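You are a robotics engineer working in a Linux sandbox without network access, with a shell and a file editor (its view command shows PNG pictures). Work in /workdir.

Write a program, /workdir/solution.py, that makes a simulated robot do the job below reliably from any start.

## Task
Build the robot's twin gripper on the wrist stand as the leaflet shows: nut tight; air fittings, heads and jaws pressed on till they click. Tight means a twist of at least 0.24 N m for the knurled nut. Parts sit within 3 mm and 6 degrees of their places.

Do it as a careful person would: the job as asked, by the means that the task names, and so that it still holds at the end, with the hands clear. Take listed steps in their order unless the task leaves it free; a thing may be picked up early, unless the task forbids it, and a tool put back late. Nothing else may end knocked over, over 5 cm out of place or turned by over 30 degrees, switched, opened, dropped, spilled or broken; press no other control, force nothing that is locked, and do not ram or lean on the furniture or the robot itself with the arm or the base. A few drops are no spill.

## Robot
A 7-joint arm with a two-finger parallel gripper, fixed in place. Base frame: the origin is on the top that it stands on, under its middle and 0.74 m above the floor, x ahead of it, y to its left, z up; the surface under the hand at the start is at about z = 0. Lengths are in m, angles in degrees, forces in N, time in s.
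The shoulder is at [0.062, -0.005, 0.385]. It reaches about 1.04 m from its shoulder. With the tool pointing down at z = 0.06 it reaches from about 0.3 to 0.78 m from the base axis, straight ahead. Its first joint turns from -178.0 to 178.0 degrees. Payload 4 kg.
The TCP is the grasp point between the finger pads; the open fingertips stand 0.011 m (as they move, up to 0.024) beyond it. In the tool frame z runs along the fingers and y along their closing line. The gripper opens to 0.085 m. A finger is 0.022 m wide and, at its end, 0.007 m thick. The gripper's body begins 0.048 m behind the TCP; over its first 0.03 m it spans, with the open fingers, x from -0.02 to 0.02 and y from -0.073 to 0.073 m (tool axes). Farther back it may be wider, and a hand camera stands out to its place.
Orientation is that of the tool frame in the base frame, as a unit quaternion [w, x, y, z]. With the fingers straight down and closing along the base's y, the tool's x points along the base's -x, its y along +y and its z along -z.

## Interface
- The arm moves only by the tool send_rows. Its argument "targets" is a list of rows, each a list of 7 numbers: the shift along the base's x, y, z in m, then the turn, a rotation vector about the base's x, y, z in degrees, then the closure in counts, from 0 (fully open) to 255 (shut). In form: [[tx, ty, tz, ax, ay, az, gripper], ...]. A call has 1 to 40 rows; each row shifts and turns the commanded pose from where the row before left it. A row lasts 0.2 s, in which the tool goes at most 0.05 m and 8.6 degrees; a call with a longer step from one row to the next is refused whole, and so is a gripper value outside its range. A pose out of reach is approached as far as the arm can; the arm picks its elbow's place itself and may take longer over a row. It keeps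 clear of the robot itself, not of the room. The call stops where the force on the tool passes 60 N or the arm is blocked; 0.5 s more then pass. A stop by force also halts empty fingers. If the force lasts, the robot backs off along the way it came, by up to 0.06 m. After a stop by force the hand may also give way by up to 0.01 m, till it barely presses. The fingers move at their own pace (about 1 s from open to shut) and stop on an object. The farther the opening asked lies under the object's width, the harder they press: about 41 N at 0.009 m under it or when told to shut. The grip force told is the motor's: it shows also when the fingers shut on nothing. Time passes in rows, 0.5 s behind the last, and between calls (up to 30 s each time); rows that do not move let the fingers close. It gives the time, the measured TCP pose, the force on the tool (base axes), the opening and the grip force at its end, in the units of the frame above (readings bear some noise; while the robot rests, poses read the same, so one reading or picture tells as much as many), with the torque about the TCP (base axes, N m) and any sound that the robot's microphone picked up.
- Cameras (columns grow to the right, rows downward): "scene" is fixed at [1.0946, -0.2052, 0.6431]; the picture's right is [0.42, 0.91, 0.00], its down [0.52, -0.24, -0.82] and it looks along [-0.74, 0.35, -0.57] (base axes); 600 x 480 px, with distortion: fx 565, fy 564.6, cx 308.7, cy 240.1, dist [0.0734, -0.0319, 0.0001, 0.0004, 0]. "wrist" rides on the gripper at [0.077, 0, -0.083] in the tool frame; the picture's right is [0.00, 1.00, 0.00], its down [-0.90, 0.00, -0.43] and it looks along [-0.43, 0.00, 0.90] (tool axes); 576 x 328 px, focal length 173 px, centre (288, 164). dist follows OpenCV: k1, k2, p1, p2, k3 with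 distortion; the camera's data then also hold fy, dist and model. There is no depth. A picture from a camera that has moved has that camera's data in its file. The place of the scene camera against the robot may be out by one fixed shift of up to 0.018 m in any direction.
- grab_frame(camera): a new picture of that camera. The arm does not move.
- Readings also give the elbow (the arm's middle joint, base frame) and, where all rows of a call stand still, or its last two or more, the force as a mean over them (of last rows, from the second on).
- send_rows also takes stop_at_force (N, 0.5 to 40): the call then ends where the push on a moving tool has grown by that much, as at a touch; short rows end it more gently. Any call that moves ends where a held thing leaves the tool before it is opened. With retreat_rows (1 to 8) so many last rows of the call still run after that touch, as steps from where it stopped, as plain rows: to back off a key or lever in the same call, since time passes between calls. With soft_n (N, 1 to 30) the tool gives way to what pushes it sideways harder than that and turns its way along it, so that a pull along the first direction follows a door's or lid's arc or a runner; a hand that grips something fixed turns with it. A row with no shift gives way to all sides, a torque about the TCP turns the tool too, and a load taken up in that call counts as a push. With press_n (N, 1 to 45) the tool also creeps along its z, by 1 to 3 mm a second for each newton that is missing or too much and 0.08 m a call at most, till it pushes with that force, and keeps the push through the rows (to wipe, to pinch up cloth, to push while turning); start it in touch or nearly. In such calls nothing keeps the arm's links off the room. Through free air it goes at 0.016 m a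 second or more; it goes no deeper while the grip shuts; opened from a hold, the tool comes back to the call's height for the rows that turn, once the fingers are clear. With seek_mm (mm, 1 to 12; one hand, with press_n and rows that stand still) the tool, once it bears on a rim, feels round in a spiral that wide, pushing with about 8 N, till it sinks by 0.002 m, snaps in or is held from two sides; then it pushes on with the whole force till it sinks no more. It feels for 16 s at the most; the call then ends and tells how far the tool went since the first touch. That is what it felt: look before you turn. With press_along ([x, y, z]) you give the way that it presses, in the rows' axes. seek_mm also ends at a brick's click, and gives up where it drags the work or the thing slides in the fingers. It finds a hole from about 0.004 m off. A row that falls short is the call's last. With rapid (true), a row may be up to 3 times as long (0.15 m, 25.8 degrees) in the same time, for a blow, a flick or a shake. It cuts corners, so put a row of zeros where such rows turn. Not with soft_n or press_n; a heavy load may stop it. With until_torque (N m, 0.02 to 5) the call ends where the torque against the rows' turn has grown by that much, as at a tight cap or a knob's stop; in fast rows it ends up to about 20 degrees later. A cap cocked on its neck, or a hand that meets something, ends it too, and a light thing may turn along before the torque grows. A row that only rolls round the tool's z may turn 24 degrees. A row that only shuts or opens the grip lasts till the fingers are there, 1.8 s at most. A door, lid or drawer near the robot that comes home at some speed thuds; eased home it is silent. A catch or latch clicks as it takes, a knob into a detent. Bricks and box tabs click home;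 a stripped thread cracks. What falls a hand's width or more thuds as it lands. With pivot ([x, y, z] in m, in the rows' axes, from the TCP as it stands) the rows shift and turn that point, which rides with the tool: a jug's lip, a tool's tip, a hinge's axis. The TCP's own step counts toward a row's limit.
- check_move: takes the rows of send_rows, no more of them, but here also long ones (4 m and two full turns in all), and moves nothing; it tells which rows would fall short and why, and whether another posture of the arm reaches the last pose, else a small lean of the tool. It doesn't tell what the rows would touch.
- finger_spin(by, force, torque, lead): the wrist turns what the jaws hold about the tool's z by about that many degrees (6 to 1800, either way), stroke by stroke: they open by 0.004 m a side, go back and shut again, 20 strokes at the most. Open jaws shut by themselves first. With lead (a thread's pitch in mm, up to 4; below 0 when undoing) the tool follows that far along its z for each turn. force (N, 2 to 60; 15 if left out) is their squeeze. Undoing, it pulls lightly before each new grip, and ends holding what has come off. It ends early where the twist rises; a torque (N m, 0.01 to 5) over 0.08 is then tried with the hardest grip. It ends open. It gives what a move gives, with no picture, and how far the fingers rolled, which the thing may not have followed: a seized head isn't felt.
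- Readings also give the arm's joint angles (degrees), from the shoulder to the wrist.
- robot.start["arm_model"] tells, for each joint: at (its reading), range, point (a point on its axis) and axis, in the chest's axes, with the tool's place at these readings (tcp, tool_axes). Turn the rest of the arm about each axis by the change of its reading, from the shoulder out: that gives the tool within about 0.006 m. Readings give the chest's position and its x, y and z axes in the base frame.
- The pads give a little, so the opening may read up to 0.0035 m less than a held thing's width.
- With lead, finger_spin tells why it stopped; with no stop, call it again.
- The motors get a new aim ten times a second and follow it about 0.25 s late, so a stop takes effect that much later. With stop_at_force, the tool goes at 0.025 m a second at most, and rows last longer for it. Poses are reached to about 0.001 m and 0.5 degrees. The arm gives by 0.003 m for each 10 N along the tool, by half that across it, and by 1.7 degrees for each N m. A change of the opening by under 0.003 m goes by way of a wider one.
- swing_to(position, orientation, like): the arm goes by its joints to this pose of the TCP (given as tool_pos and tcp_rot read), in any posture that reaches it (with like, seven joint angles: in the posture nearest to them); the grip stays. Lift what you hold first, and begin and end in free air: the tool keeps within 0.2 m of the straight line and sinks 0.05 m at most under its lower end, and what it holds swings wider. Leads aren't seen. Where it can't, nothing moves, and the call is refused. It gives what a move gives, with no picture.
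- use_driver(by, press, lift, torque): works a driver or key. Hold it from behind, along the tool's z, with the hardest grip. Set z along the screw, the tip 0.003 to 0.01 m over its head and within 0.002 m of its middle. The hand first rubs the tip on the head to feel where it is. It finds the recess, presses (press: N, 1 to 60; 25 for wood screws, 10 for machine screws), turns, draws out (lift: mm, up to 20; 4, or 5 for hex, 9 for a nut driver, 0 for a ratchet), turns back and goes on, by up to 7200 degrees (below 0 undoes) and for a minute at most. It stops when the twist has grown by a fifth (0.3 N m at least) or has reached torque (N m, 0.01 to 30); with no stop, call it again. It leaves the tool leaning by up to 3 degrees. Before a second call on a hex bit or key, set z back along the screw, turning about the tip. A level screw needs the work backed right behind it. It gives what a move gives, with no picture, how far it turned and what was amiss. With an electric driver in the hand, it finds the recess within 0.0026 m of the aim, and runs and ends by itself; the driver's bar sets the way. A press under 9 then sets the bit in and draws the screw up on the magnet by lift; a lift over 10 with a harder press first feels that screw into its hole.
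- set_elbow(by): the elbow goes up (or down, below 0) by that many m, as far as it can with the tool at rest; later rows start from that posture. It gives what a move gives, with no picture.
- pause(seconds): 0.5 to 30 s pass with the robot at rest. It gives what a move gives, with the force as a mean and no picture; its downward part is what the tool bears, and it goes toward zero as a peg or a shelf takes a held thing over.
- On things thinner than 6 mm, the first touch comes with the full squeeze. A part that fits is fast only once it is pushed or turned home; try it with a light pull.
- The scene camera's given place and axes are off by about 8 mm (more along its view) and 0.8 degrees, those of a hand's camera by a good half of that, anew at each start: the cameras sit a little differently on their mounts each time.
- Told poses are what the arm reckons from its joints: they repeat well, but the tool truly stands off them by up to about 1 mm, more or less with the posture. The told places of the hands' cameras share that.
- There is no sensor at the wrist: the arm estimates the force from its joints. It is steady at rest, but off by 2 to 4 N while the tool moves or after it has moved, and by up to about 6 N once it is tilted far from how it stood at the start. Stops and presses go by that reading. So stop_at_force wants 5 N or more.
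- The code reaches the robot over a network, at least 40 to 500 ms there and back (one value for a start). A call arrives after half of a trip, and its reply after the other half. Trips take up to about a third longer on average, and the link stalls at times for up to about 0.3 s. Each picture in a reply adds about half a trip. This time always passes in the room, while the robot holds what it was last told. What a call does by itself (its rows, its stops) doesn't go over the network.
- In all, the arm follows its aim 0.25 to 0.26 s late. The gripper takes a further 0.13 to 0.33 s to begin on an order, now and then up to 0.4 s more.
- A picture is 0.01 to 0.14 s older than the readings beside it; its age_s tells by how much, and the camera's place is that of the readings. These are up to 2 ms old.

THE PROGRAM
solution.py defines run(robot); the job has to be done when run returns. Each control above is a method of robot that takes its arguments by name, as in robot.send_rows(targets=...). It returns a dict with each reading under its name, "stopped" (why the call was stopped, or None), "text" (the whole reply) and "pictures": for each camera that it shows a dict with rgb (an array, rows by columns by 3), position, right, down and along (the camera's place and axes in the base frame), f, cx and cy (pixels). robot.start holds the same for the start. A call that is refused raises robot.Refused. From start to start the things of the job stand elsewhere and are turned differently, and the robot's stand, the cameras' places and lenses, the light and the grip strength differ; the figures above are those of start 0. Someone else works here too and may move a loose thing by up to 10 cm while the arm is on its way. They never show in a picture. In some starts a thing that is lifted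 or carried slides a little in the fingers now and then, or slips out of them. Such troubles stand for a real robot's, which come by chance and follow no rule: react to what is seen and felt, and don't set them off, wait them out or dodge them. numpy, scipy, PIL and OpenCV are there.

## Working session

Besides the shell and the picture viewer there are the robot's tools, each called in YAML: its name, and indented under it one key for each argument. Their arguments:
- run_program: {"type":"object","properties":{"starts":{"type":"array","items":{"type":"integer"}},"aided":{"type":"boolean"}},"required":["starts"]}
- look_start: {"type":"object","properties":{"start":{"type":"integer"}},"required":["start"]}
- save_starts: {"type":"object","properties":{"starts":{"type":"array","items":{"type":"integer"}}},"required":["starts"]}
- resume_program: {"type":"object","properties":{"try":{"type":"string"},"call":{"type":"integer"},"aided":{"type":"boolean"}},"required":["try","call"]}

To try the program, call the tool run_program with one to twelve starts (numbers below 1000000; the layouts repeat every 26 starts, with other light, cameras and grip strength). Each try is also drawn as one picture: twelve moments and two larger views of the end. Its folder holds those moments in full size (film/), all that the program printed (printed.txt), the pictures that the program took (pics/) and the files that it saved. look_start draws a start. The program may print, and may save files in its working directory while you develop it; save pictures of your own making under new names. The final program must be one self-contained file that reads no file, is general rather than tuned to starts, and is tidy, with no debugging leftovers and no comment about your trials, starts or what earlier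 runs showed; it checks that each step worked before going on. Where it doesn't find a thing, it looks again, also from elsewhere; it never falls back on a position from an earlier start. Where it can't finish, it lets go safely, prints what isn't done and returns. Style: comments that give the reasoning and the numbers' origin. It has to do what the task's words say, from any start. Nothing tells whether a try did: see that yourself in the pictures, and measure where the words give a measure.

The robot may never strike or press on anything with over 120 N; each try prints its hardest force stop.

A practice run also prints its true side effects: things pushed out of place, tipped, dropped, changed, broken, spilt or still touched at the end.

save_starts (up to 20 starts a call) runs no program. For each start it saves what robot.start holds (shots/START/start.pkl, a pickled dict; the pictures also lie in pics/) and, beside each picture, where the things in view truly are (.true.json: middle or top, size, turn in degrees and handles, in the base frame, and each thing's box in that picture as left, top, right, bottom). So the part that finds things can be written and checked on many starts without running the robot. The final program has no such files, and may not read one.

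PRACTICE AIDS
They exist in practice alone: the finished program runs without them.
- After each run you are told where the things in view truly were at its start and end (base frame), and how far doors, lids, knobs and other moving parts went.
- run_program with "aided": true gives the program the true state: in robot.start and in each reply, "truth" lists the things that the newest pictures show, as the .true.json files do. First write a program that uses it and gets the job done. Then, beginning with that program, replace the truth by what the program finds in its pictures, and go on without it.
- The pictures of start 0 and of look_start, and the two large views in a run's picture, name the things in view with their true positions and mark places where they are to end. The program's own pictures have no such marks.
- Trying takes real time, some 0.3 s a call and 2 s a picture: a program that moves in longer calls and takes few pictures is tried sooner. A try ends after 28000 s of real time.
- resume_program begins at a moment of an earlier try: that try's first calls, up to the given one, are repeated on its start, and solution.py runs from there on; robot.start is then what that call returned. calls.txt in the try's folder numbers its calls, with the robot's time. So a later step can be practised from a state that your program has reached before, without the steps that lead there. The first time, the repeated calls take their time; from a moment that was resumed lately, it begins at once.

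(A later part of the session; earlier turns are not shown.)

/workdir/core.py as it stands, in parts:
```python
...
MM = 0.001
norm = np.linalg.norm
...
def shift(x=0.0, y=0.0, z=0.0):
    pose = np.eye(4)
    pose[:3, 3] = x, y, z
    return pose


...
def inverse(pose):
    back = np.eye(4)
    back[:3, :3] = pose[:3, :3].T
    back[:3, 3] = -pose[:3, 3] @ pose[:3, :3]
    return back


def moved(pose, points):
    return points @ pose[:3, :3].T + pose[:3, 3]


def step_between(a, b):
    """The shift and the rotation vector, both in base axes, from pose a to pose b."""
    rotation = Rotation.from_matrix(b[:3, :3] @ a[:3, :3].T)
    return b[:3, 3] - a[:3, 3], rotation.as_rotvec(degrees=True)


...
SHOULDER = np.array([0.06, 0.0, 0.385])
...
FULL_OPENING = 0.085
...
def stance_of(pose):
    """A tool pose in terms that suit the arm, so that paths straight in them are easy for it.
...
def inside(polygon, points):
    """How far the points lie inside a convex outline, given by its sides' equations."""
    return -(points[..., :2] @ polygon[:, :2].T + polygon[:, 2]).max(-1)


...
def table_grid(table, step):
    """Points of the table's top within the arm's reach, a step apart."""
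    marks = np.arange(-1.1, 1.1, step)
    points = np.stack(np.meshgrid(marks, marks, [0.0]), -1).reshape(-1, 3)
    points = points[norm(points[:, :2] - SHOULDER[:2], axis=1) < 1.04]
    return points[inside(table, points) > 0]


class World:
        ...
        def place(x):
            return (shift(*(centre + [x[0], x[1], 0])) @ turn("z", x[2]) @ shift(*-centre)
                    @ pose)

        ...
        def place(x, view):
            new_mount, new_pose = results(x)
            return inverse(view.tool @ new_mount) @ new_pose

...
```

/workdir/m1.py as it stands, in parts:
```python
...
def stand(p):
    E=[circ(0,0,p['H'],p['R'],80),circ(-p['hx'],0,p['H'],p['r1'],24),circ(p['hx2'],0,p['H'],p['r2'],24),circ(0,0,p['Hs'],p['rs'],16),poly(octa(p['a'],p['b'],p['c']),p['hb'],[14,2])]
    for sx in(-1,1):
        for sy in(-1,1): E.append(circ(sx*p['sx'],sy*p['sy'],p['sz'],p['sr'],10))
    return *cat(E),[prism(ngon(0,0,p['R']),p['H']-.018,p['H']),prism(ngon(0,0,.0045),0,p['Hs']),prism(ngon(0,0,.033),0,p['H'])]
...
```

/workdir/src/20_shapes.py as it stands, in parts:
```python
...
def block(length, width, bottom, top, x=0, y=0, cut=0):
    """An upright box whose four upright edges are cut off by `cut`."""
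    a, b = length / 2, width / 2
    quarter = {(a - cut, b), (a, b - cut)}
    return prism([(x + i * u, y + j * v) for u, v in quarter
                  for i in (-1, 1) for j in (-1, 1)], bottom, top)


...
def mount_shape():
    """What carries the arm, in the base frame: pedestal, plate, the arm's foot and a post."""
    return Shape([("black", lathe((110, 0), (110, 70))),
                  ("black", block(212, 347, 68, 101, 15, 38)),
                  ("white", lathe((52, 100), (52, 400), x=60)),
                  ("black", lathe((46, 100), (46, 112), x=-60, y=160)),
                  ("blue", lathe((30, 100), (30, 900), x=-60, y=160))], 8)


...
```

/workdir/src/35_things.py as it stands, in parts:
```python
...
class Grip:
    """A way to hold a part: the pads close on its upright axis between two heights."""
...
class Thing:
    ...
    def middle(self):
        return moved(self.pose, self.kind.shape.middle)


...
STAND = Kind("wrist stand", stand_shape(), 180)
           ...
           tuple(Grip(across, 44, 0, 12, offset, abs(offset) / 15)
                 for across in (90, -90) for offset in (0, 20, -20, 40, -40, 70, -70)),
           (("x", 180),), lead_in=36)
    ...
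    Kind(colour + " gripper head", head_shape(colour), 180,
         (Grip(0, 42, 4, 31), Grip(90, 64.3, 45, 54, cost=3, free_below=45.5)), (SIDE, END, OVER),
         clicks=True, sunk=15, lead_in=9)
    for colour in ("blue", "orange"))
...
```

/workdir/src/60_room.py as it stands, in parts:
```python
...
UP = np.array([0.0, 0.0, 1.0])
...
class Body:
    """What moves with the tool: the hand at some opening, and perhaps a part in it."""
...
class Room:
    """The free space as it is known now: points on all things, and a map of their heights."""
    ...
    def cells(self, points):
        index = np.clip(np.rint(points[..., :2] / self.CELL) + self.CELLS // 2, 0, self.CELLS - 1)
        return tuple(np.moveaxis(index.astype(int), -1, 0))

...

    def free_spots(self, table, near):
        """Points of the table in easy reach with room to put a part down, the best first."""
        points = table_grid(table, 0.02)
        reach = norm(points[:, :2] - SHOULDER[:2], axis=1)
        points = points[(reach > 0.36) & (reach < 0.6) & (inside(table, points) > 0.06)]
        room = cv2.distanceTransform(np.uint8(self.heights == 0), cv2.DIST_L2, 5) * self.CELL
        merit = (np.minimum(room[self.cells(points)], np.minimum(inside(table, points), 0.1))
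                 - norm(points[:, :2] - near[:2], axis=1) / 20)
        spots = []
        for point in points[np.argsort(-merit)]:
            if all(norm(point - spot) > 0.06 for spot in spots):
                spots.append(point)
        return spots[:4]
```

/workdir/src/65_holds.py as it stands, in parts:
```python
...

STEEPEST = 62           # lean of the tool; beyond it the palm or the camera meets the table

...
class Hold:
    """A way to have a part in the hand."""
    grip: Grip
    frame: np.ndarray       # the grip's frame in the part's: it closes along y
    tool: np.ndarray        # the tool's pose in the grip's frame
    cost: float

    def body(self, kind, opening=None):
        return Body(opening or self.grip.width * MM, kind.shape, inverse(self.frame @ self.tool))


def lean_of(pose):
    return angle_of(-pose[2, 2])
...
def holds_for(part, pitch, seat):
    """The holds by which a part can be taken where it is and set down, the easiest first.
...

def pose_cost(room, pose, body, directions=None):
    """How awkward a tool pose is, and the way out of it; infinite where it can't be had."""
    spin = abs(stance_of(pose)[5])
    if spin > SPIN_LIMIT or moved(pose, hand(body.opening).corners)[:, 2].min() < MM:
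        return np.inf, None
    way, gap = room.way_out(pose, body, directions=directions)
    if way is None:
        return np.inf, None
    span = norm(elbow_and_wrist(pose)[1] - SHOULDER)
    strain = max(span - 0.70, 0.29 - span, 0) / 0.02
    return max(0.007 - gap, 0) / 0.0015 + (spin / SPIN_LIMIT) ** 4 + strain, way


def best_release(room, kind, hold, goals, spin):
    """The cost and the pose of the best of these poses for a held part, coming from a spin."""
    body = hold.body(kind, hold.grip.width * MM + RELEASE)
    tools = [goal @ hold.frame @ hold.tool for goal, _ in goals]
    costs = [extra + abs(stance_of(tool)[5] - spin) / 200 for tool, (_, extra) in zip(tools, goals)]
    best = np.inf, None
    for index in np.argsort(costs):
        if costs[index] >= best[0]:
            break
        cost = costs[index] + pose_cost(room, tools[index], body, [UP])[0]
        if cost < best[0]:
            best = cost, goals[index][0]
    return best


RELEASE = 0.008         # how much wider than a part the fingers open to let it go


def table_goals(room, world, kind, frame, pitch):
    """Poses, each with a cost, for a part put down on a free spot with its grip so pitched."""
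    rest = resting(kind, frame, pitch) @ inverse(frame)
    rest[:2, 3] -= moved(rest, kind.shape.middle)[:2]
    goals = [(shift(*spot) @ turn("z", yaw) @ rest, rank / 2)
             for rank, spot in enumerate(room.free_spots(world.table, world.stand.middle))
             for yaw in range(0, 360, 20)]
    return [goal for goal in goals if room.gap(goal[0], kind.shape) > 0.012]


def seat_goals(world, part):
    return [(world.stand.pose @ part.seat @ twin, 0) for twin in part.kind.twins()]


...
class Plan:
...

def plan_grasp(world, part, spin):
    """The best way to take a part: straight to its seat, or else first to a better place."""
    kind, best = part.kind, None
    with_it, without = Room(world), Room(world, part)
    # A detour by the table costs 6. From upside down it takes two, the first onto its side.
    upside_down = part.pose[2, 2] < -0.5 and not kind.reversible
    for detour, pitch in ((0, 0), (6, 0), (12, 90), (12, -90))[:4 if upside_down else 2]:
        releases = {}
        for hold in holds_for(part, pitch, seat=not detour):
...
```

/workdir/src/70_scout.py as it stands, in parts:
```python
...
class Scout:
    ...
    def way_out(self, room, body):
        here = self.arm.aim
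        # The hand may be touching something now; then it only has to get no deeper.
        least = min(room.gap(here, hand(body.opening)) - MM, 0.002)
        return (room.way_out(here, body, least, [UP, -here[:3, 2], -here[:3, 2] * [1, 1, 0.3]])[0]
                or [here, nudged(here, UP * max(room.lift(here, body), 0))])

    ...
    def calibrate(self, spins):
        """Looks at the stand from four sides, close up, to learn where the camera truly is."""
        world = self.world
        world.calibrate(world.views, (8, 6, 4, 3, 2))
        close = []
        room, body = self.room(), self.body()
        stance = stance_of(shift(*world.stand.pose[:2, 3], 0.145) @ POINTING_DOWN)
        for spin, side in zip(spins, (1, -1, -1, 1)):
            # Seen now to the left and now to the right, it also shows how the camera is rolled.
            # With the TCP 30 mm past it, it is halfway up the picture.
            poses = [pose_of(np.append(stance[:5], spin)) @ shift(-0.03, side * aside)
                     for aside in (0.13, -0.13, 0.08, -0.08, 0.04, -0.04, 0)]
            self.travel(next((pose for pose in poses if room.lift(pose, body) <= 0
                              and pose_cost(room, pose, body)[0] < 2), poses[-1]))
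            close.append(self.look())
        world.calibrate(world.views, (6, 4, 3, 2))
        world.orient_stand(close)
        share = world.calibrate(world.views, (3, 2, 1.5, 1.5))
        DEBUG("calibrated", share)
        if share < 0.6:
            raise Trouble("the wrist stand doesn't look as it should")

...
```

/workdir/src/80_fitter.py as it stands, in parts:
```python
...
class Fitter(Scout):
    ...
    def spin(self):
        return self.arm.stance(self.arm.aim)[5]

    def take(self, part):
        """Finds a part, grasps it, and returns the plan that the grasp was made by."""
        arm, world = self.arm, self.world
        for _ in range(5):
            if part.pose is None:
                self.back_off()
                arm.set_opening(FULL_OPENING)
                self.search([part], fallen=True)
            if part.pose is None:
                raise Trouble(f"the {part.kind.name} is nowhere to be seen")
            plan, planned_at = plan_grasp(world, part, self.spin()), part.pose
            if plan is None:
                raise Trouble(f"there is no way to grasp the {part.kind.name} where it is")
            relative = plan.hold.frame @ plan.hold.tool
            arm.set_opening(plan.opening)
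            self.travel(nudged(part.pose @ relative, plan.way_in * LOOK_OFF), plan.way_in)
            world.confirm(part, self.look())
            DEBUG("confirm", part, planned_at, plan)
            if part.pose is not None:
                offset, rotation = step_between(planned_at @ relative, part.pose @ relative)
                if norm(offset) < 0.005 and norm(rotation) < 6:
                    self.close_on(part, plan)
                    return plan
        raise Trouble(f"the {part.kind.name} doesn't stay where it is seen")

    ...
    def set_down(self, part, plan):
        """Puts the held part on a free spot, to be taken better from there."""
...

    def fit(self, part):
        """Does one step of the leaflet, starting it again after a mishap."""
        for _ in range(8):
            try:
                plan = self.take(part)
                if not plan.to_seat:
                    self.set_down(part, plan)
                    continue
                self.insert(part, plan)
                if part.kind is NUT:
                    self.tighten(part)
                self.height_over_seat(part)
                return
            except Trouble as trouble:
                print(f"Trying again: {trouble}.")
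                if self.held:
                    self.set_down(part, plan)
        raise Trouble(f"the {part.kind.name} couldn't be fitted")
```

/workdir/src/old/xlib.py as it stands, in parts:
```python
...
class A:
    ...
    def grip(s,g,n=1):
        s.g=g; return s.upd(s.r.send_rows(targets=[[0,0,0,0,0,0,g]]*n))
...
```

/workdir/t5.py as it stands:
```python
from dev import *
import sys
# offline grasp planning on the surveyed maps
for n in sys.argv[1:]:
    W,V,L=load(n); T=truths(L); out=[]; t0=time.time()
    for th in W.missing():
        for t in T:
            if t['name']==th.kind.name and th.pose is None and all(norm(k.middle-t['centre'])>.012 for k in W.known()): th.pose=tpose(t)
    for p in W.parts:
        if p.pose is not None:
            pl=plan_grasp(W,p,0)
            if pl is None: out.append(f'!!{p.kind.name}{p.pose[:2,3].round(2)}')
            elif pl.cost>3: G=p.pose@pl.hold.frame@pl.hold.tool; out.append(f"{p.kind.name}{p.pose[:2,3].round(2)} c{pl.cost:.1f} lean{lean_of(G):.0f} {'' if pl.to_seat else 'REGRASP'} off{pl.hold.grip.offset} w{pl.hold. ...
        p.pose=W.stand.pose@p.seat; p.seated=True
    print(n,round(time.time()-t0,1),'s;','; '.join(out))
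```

View /workdir/v/a.png

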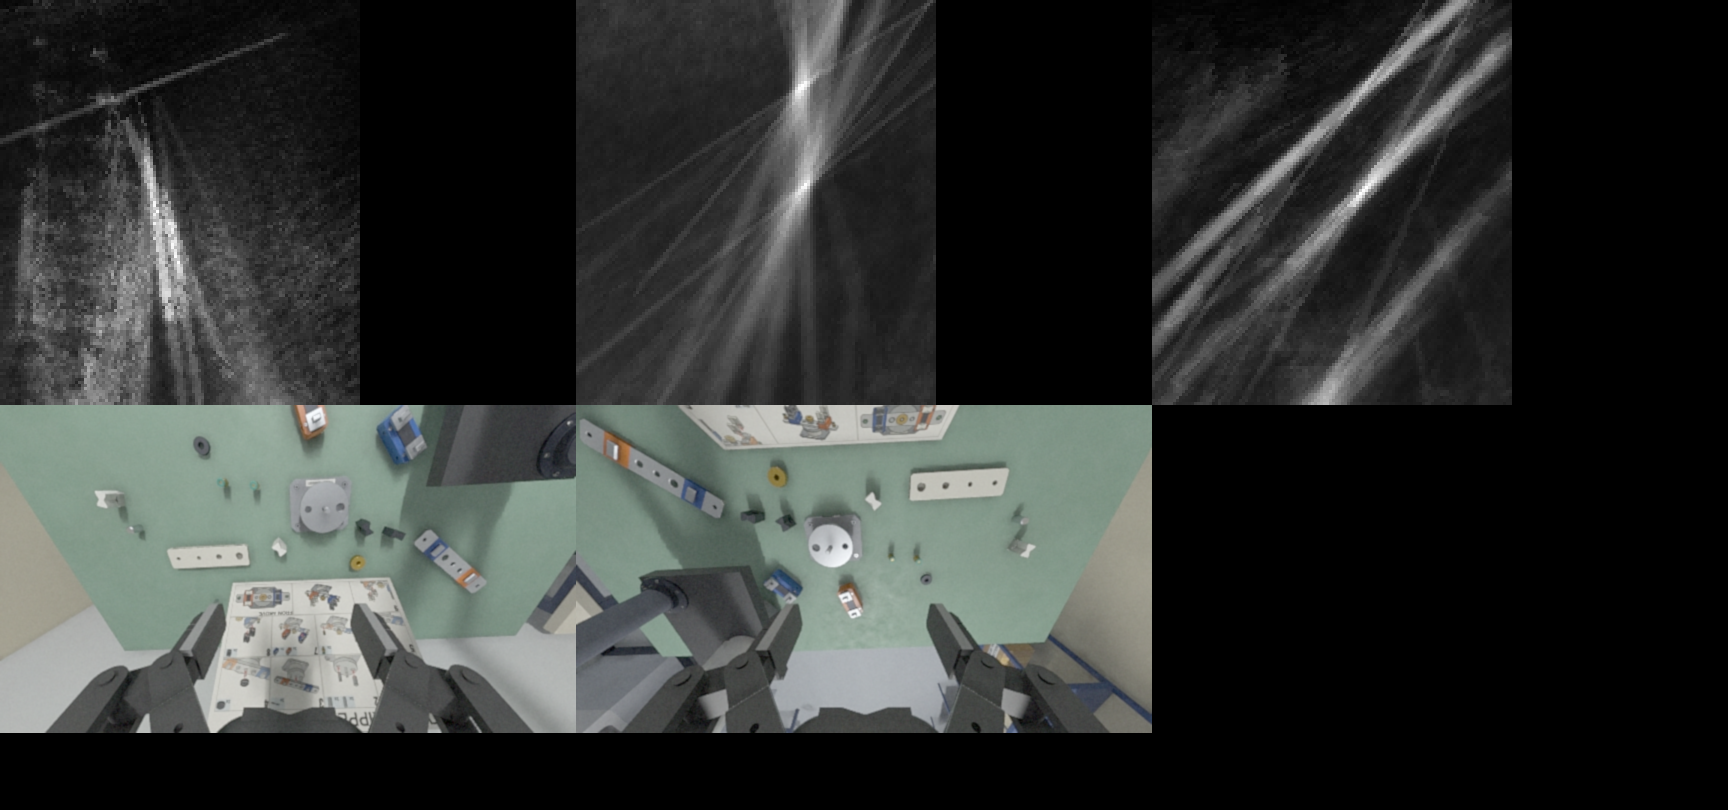

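```bash
cd /workdir && export OMP_NUM_THREADS=1 && python - <<'E'
s=open('src/20_shapes.py').read()
s=s.replace('block(212, 347, 68, 101, 15, 38)','block(220, 347, 68, 102, 10, 42.5)')
open('src/20_shapes.py','w').write(s)
s=open('src/35_things.py').read()
s=s.replace("Grip(90, 64.3, 45, 54, cost=3,","Grip(90, 64.3, 45, 54, cost=12,").replace("sunk=15, lead_in=9","sunk=16, lead_in=9")
s=s.replace('''                 for across in (90, -90) for offset in (0, 20, -20, 40, -40, 70, -70)),''','''                 for across in (90, -90) for offset in (0, 20, -20, 40, -40, 70, -70, 105, -105)),''')
open('src/35_things.py','w').write(s)
s=open('src/65_holds.py').read()
s=s.replace('''def pose_cost(room, pose, body, directions=None):
    """How awkward a tool pose is, and the way out of it; infinite where it can't be had."""''','''def pose_cost(room, pose, body, wanted_gap, directions=None):
    """How awkward a tool pose is, and the way out of it; infinite where it can't be had."""''')
s=s.replace("way, gap = room.way_out(pose, body, directions=directions)","way, gap = room.way_out(pose, body, wanted_gap / 3, directions)")
s=s.replace("return max(0.007 - gap, 0) / 0.0015 + (spin","return 4 * max(1 - gap / wanted_gap, 0) + (spin")
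s=s.replace("pose_cost(room, tools[index], body, [UP])[0]","pose_cost(room, tools[index], body, 0.003, [UP])[0]")
s=s.replace("RELEASE = 0.008         # how much wider than a part the fingers open to let it go\n\n\n","")
s=s.replace("STEEPEST = 62 ","RELEASE = 0.006         # how much wider than a part the fingers open to let it go\nSTEEPEST = 62 ")
a=s.index("def plan_grasp")
s=s[:a]+'''def plan_grasp(world, part, spin, aside=False):
    """The best way to take a part: straight to its seat, or else first to a better place.

    With `aside` it is only to be put on a free spot.
    """
    kind, best = part.kind, Plan(np.inf)
    with_it, without = Room(world), Room(world, part)
    # A detour by the table costs 6. From upside down it takes two, the first onto its side.
    upside_down = part.pose[2, 2] < -0.5 and not kind.reversible
    ends = ((0, 0), (6, 0), (12, 90), (12, -90))[int(aside):4 if upside_down else 2]
    for detour, pitch in ends:
        releases = {}
        for hold in holds_for(part, pitch, seat=not detour):
            pose = part.pose @ hold.frame @ hold.tool
            cost = detour + hold.cost + abs(stance_of(pose)[5] - spin) / 400 + sum(
                4 for tried in part.tries if norm(step_between(tried, pose)[1]) < 20)
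            # All twins of a hold end alike, so the release is worked out once for them.
            key = hold.grip, hold.tool.round(4).tobytes()
            if cost + releases.get(key, 0) >= best.cost:
                continue
            # The fingers come in 8 mm from the part on either side, or 4 mm in a tight spot.
            options = []
            for spare, wanted_gap, extra in ((0.016, 0.006, 0), (0.008, 0.005, 1)):
                opening = min(hold.grip.width * MM + spare, FULL_OPENING)
                awkward, way = pose_cost(with_it, pose, Body(opening), wanted_gap)
                options.append((cost + awkward + extra, opening, way))
                if awkward < 2:
                    break
            cost, opening, way = min(options, key=lambda option: option[0])
            if cost >= best.cost:
                continue
            if key not in releases:
                goals = (table_goals(without, world, kind, hold.frame, pitch) if detour
                         else seat_goals(world, part))
                releases[key] = best_release(without, kind, hold, goals, 0)[0]
            if cost + releases[key] < best.cost and without.way_out(pose, hold.body(kind))[0]:
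                back = (way[-1] - way[0])[:3, 3]
                best = Plan(cost + releases[key], hold, opening, back / norm(back), pitch,
                            not detour)
    return best


def hemmed_in(world, spin):
    """The loose parts that the growing assembly would put out of the hand's reach."""
    future, result = copy.copy(world), []
    future.things = [copy.copy(thing) for thing in world.things]
    for part, twin in zip(world.parts, future.things[-len(world.parts):]):
        if (part.pose is not None and not part.seated and part.base is not STAND
                and norm(part.middle - world.stand.middle) < 0.32):
            # It is worth a detour of its own only if that saves a worse one.
            later = plan_grasp(future, twin, spin).cost
            if later > 8 and later > plan_grasp(world, part, spin, aside=True).cost + 2:
                result.append(part)
        twin.pose = world.stand.pose @ part.seat
    return result


'''
s=s.replace('''    cost: float
    hold: Hold
    opening: float          # on the way in
    way_in: np.ndarray      # direction from the part back to where the hand comes from
    pitch: float            # how the grip's frame is to be pitched at the end
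    to_seat: bool
''','''    cost: float                     # infinite if there is no way
    hold: Hold = None
    opening: float = None           # on the way in
    way_in: np.ndarray = None       # from the part back to where the hand comes from
    pitch: float = None             # how the grip's frame is to be pitched at the end
    to_seat: bool = None
''')
s=s.replace("room.free_spots(world.table, world.stand.middle)","room.free_spots(world.table, world.stand.pose)")
open('src/65_holds.py','w').write(s)
s=open('src/60_room.py').read()
a=s.index("    def free_spots")
s=s[:a]+'''    def free_spots(self, table, stand):
        """Points of the table in easy reach with room to put a part down, the best first."""
        points = table_grid(table, 0.02)
        reach = norm(points[:, :2] - SHOULDER[:2], axis=1)
        points = points[(reach > 0.34) & (reach < 0.66) & (inside(table, points) > 0.05)]
        room = cv2.distanceTransform(np.uint8(self.heights == 0), cv2.DIST_L2, 5) * self.CELL
        # The finished gripper will stand over the table this far from the stand's middle.
        beyond = np.abs(moved(inverse(stand), points)[:, :2]) - (0.15, 0.07)
        room = np.minimum.reduce([room[self.cells(points)], inside(table, points),
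                                  norm(np.maximum(beyond, 0), axis=1)])
        merit = (np.minimum(room, 0.09) - norm(points - stand[:3, 3], axis=1) / 25
                 - np.maximum(norm(points[:, :2] - SHOULDER[:2], axis=1) - 0.58, 0) / 3)
        spots = []
        for point in points[np.argsort(-merit)]:
            if len(spots) < 4 and all(norm(point - spot) > 0.06 for spot in spots):
                spots.append(point)
        return spots


'''
open('src/60_room.py','w').write(s)
s=open('src/70_scout.py').read()
s=s.replace("pose_cost(room, pose, body)[0] < 2","pose_cost(room, pose, body, 0.015)[0] < 2")
open('src/70_scout.py','w').write(s)
s=open('src/80_fitter.py').read()
s=s.replace("    def take(self, part):","    def take(self, part, aside=False):").replace("plan_grasp(world, part, self.spin()), part.pose","plan_grasp(world, part, self.spin(), aside), part.pose").replace("            if plan is None:","            if plan.hold is None:")
s=s.replace("    def fit(self, part):","    def fit(self, part, aside=False):").replace("plan = self.take(part)\n","plan = self.take(part, aside)\n").replace('''                    self.set_down(part, plan)
                    continue
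''','''                    self.set_down(part, plan)
                    if aside:
                        return
                    continue
''')
open('src/80_fitter.py','w').write(s)
s=open('t5.py').read()
s=s.replace("    for p in W.parts:\n","""    H=hemmed_in(W,0); out.append(f'[{time.time()-t0:.0f}s] ASIDE '+str([(p.kind.name,p.pose[:2,3].round(2).tolist(),round(plan_grasp(W,p,0,True).cost)) for p in H])); t0=time.time()
    for p in H: p.pose=shift(*Room(W,p).free_spots(W.table,W.stand.pose)[0]) 
    for p in W.parts:
""").replace("if pl is None","if pl.hold is None").replace("pl.cost>3","pl.cost>5.5")
open('t5.py','w').write(s)
E
./build.sh && (python t5.py $(seq 130 136) > /tmp/a 2>&1 & python t5.py $(seq 137 143) > /tmp/b 2>&1; wait; cat /tmp/a /tmp/b)
```

```text
130 7.1 s; [4s] ASIDE [('blue gripper head', [0.31, 0.14], 7)]
131 5.9 s; [22s] ASIDE [('air fitting', [0.6, 0.25], 7)]; thin dowel[0.89 0.24] c6.0 lean35  off0 w12; air fitting[0.89 0.43] c10.3 lean50 REGRASP off0 w15; blue gripper head[0.16 0.22] c5.8 lean35  off0 w42
132 8.3 s; [5s] ASIDE []; blue gripper head[0.16 0.13] c11.6 lean55 REGRASP off0 w42; black vee jaw[0.2  0.29] c6.7 lean30  off0 w18
133 8.8 s; [3s] ASIDE []; !!carrier bar[ 0.01 -0.17]
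134 4.8 s; [2s] ASIDE []; orange gripper head[ 0.79 -0.47] c19.7 lean35  off0 w64.3; white vee jaw[ 0.89 -0.31] c7.7 lean35  off0 w18
135 9.7 s; [4s] ASIDE []; carrier bar[0.1  0.27] c6.9 lean15  off70 w44; orange gripper head[0.92 0.15] c24.2 lean40 REGRASP off0 w64.3; white vee jaw[0.88 0.25] c8.4 lean35  off0 w18; white vee jaw[0.5  0.19] c7.1 lean30  off0 w18
136 5.9 s; [2s] ASIDE []; white vee jaw[ 0.88 -0.24] c6.5 lean30  off0 w18
137 6.8 s; [6s] ASIDE [('orange gripper head', [0.49, 0.24], 7)]; !!carrier bar[-0.09  0.32]
138 10.4 s; [9s] ASIDE [('black vee jaw', [0.25, 0.24], 7)]
139 6.2 s; [3s] ASIDE []; carrier bar[0.72 0.7 ] c12.7 lean55 REGRASP off0 w44; blue gripper head[0.43 0.55] c5.6 lean30  off0 w42; white vee jaw[0.22 0.08] c5.6 lean20  off0 w18
140 6.8 s; [5s] ASIDE [('black vee jaw', [0.67, 0.25], 7)]
141 6.7 s; [3s] ASIDE [('black vee jaw', [0.21, 0.11], 7)]
142 5.9 s; [8s] ASIDE [('black vee jaw', [0.35, 0.03], 7), ('white vee jaw', [0.61, 0.05], 6)]; air fitting[0.96 0.07] c6.2 lean35  off0 w15; orange gripper head[ 0.93 -0.14] c5.9 lean35  off0 w42; !!white vee jaw[0.16 0.34]
143 4.9 s; [3s] ASIDE [('black vee jaw', [0.13, 0.19], 10)]
```

```bash
cd /workdir; ls; wc -l src/*; cat build.sh
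```

```text
build.sh
col.py
core.py
dev.py
fitlib.py
kin.py
m1.py
m2.py
m3.py
m4.py
pics
runs
shots
solution.py
src
start0
t1.py
t2.py
t3.py
t4.py
t5.py
tools.py
v
     88 src/10_geometry.py
     76 src/15_colours.py
    232 src/20_shapes.py
    184 src/30_vision.py
    103 src/35_things.py
    143 src/40_arm.py
    274 src/50_world.py
    149 src/60_room.py
    192 src/65_holds.py
    175 src/70_scout.py
    237 src/80_fitter.py
      0 src/old
     19 src/t_survey.py
   1872 total
#!/bin/bash
# usage: build.sh [test-run-file]  -> solution.py ; always refreshes core.py
cd /workdir
cat src/[0-9]*.py > core.py
if [ -n "$1" ]; then cat core.py "$1" > solution.py; else cp core.py solution.py; fi
python -c "import ast;ast.parse(open('solution.py').read())"
```

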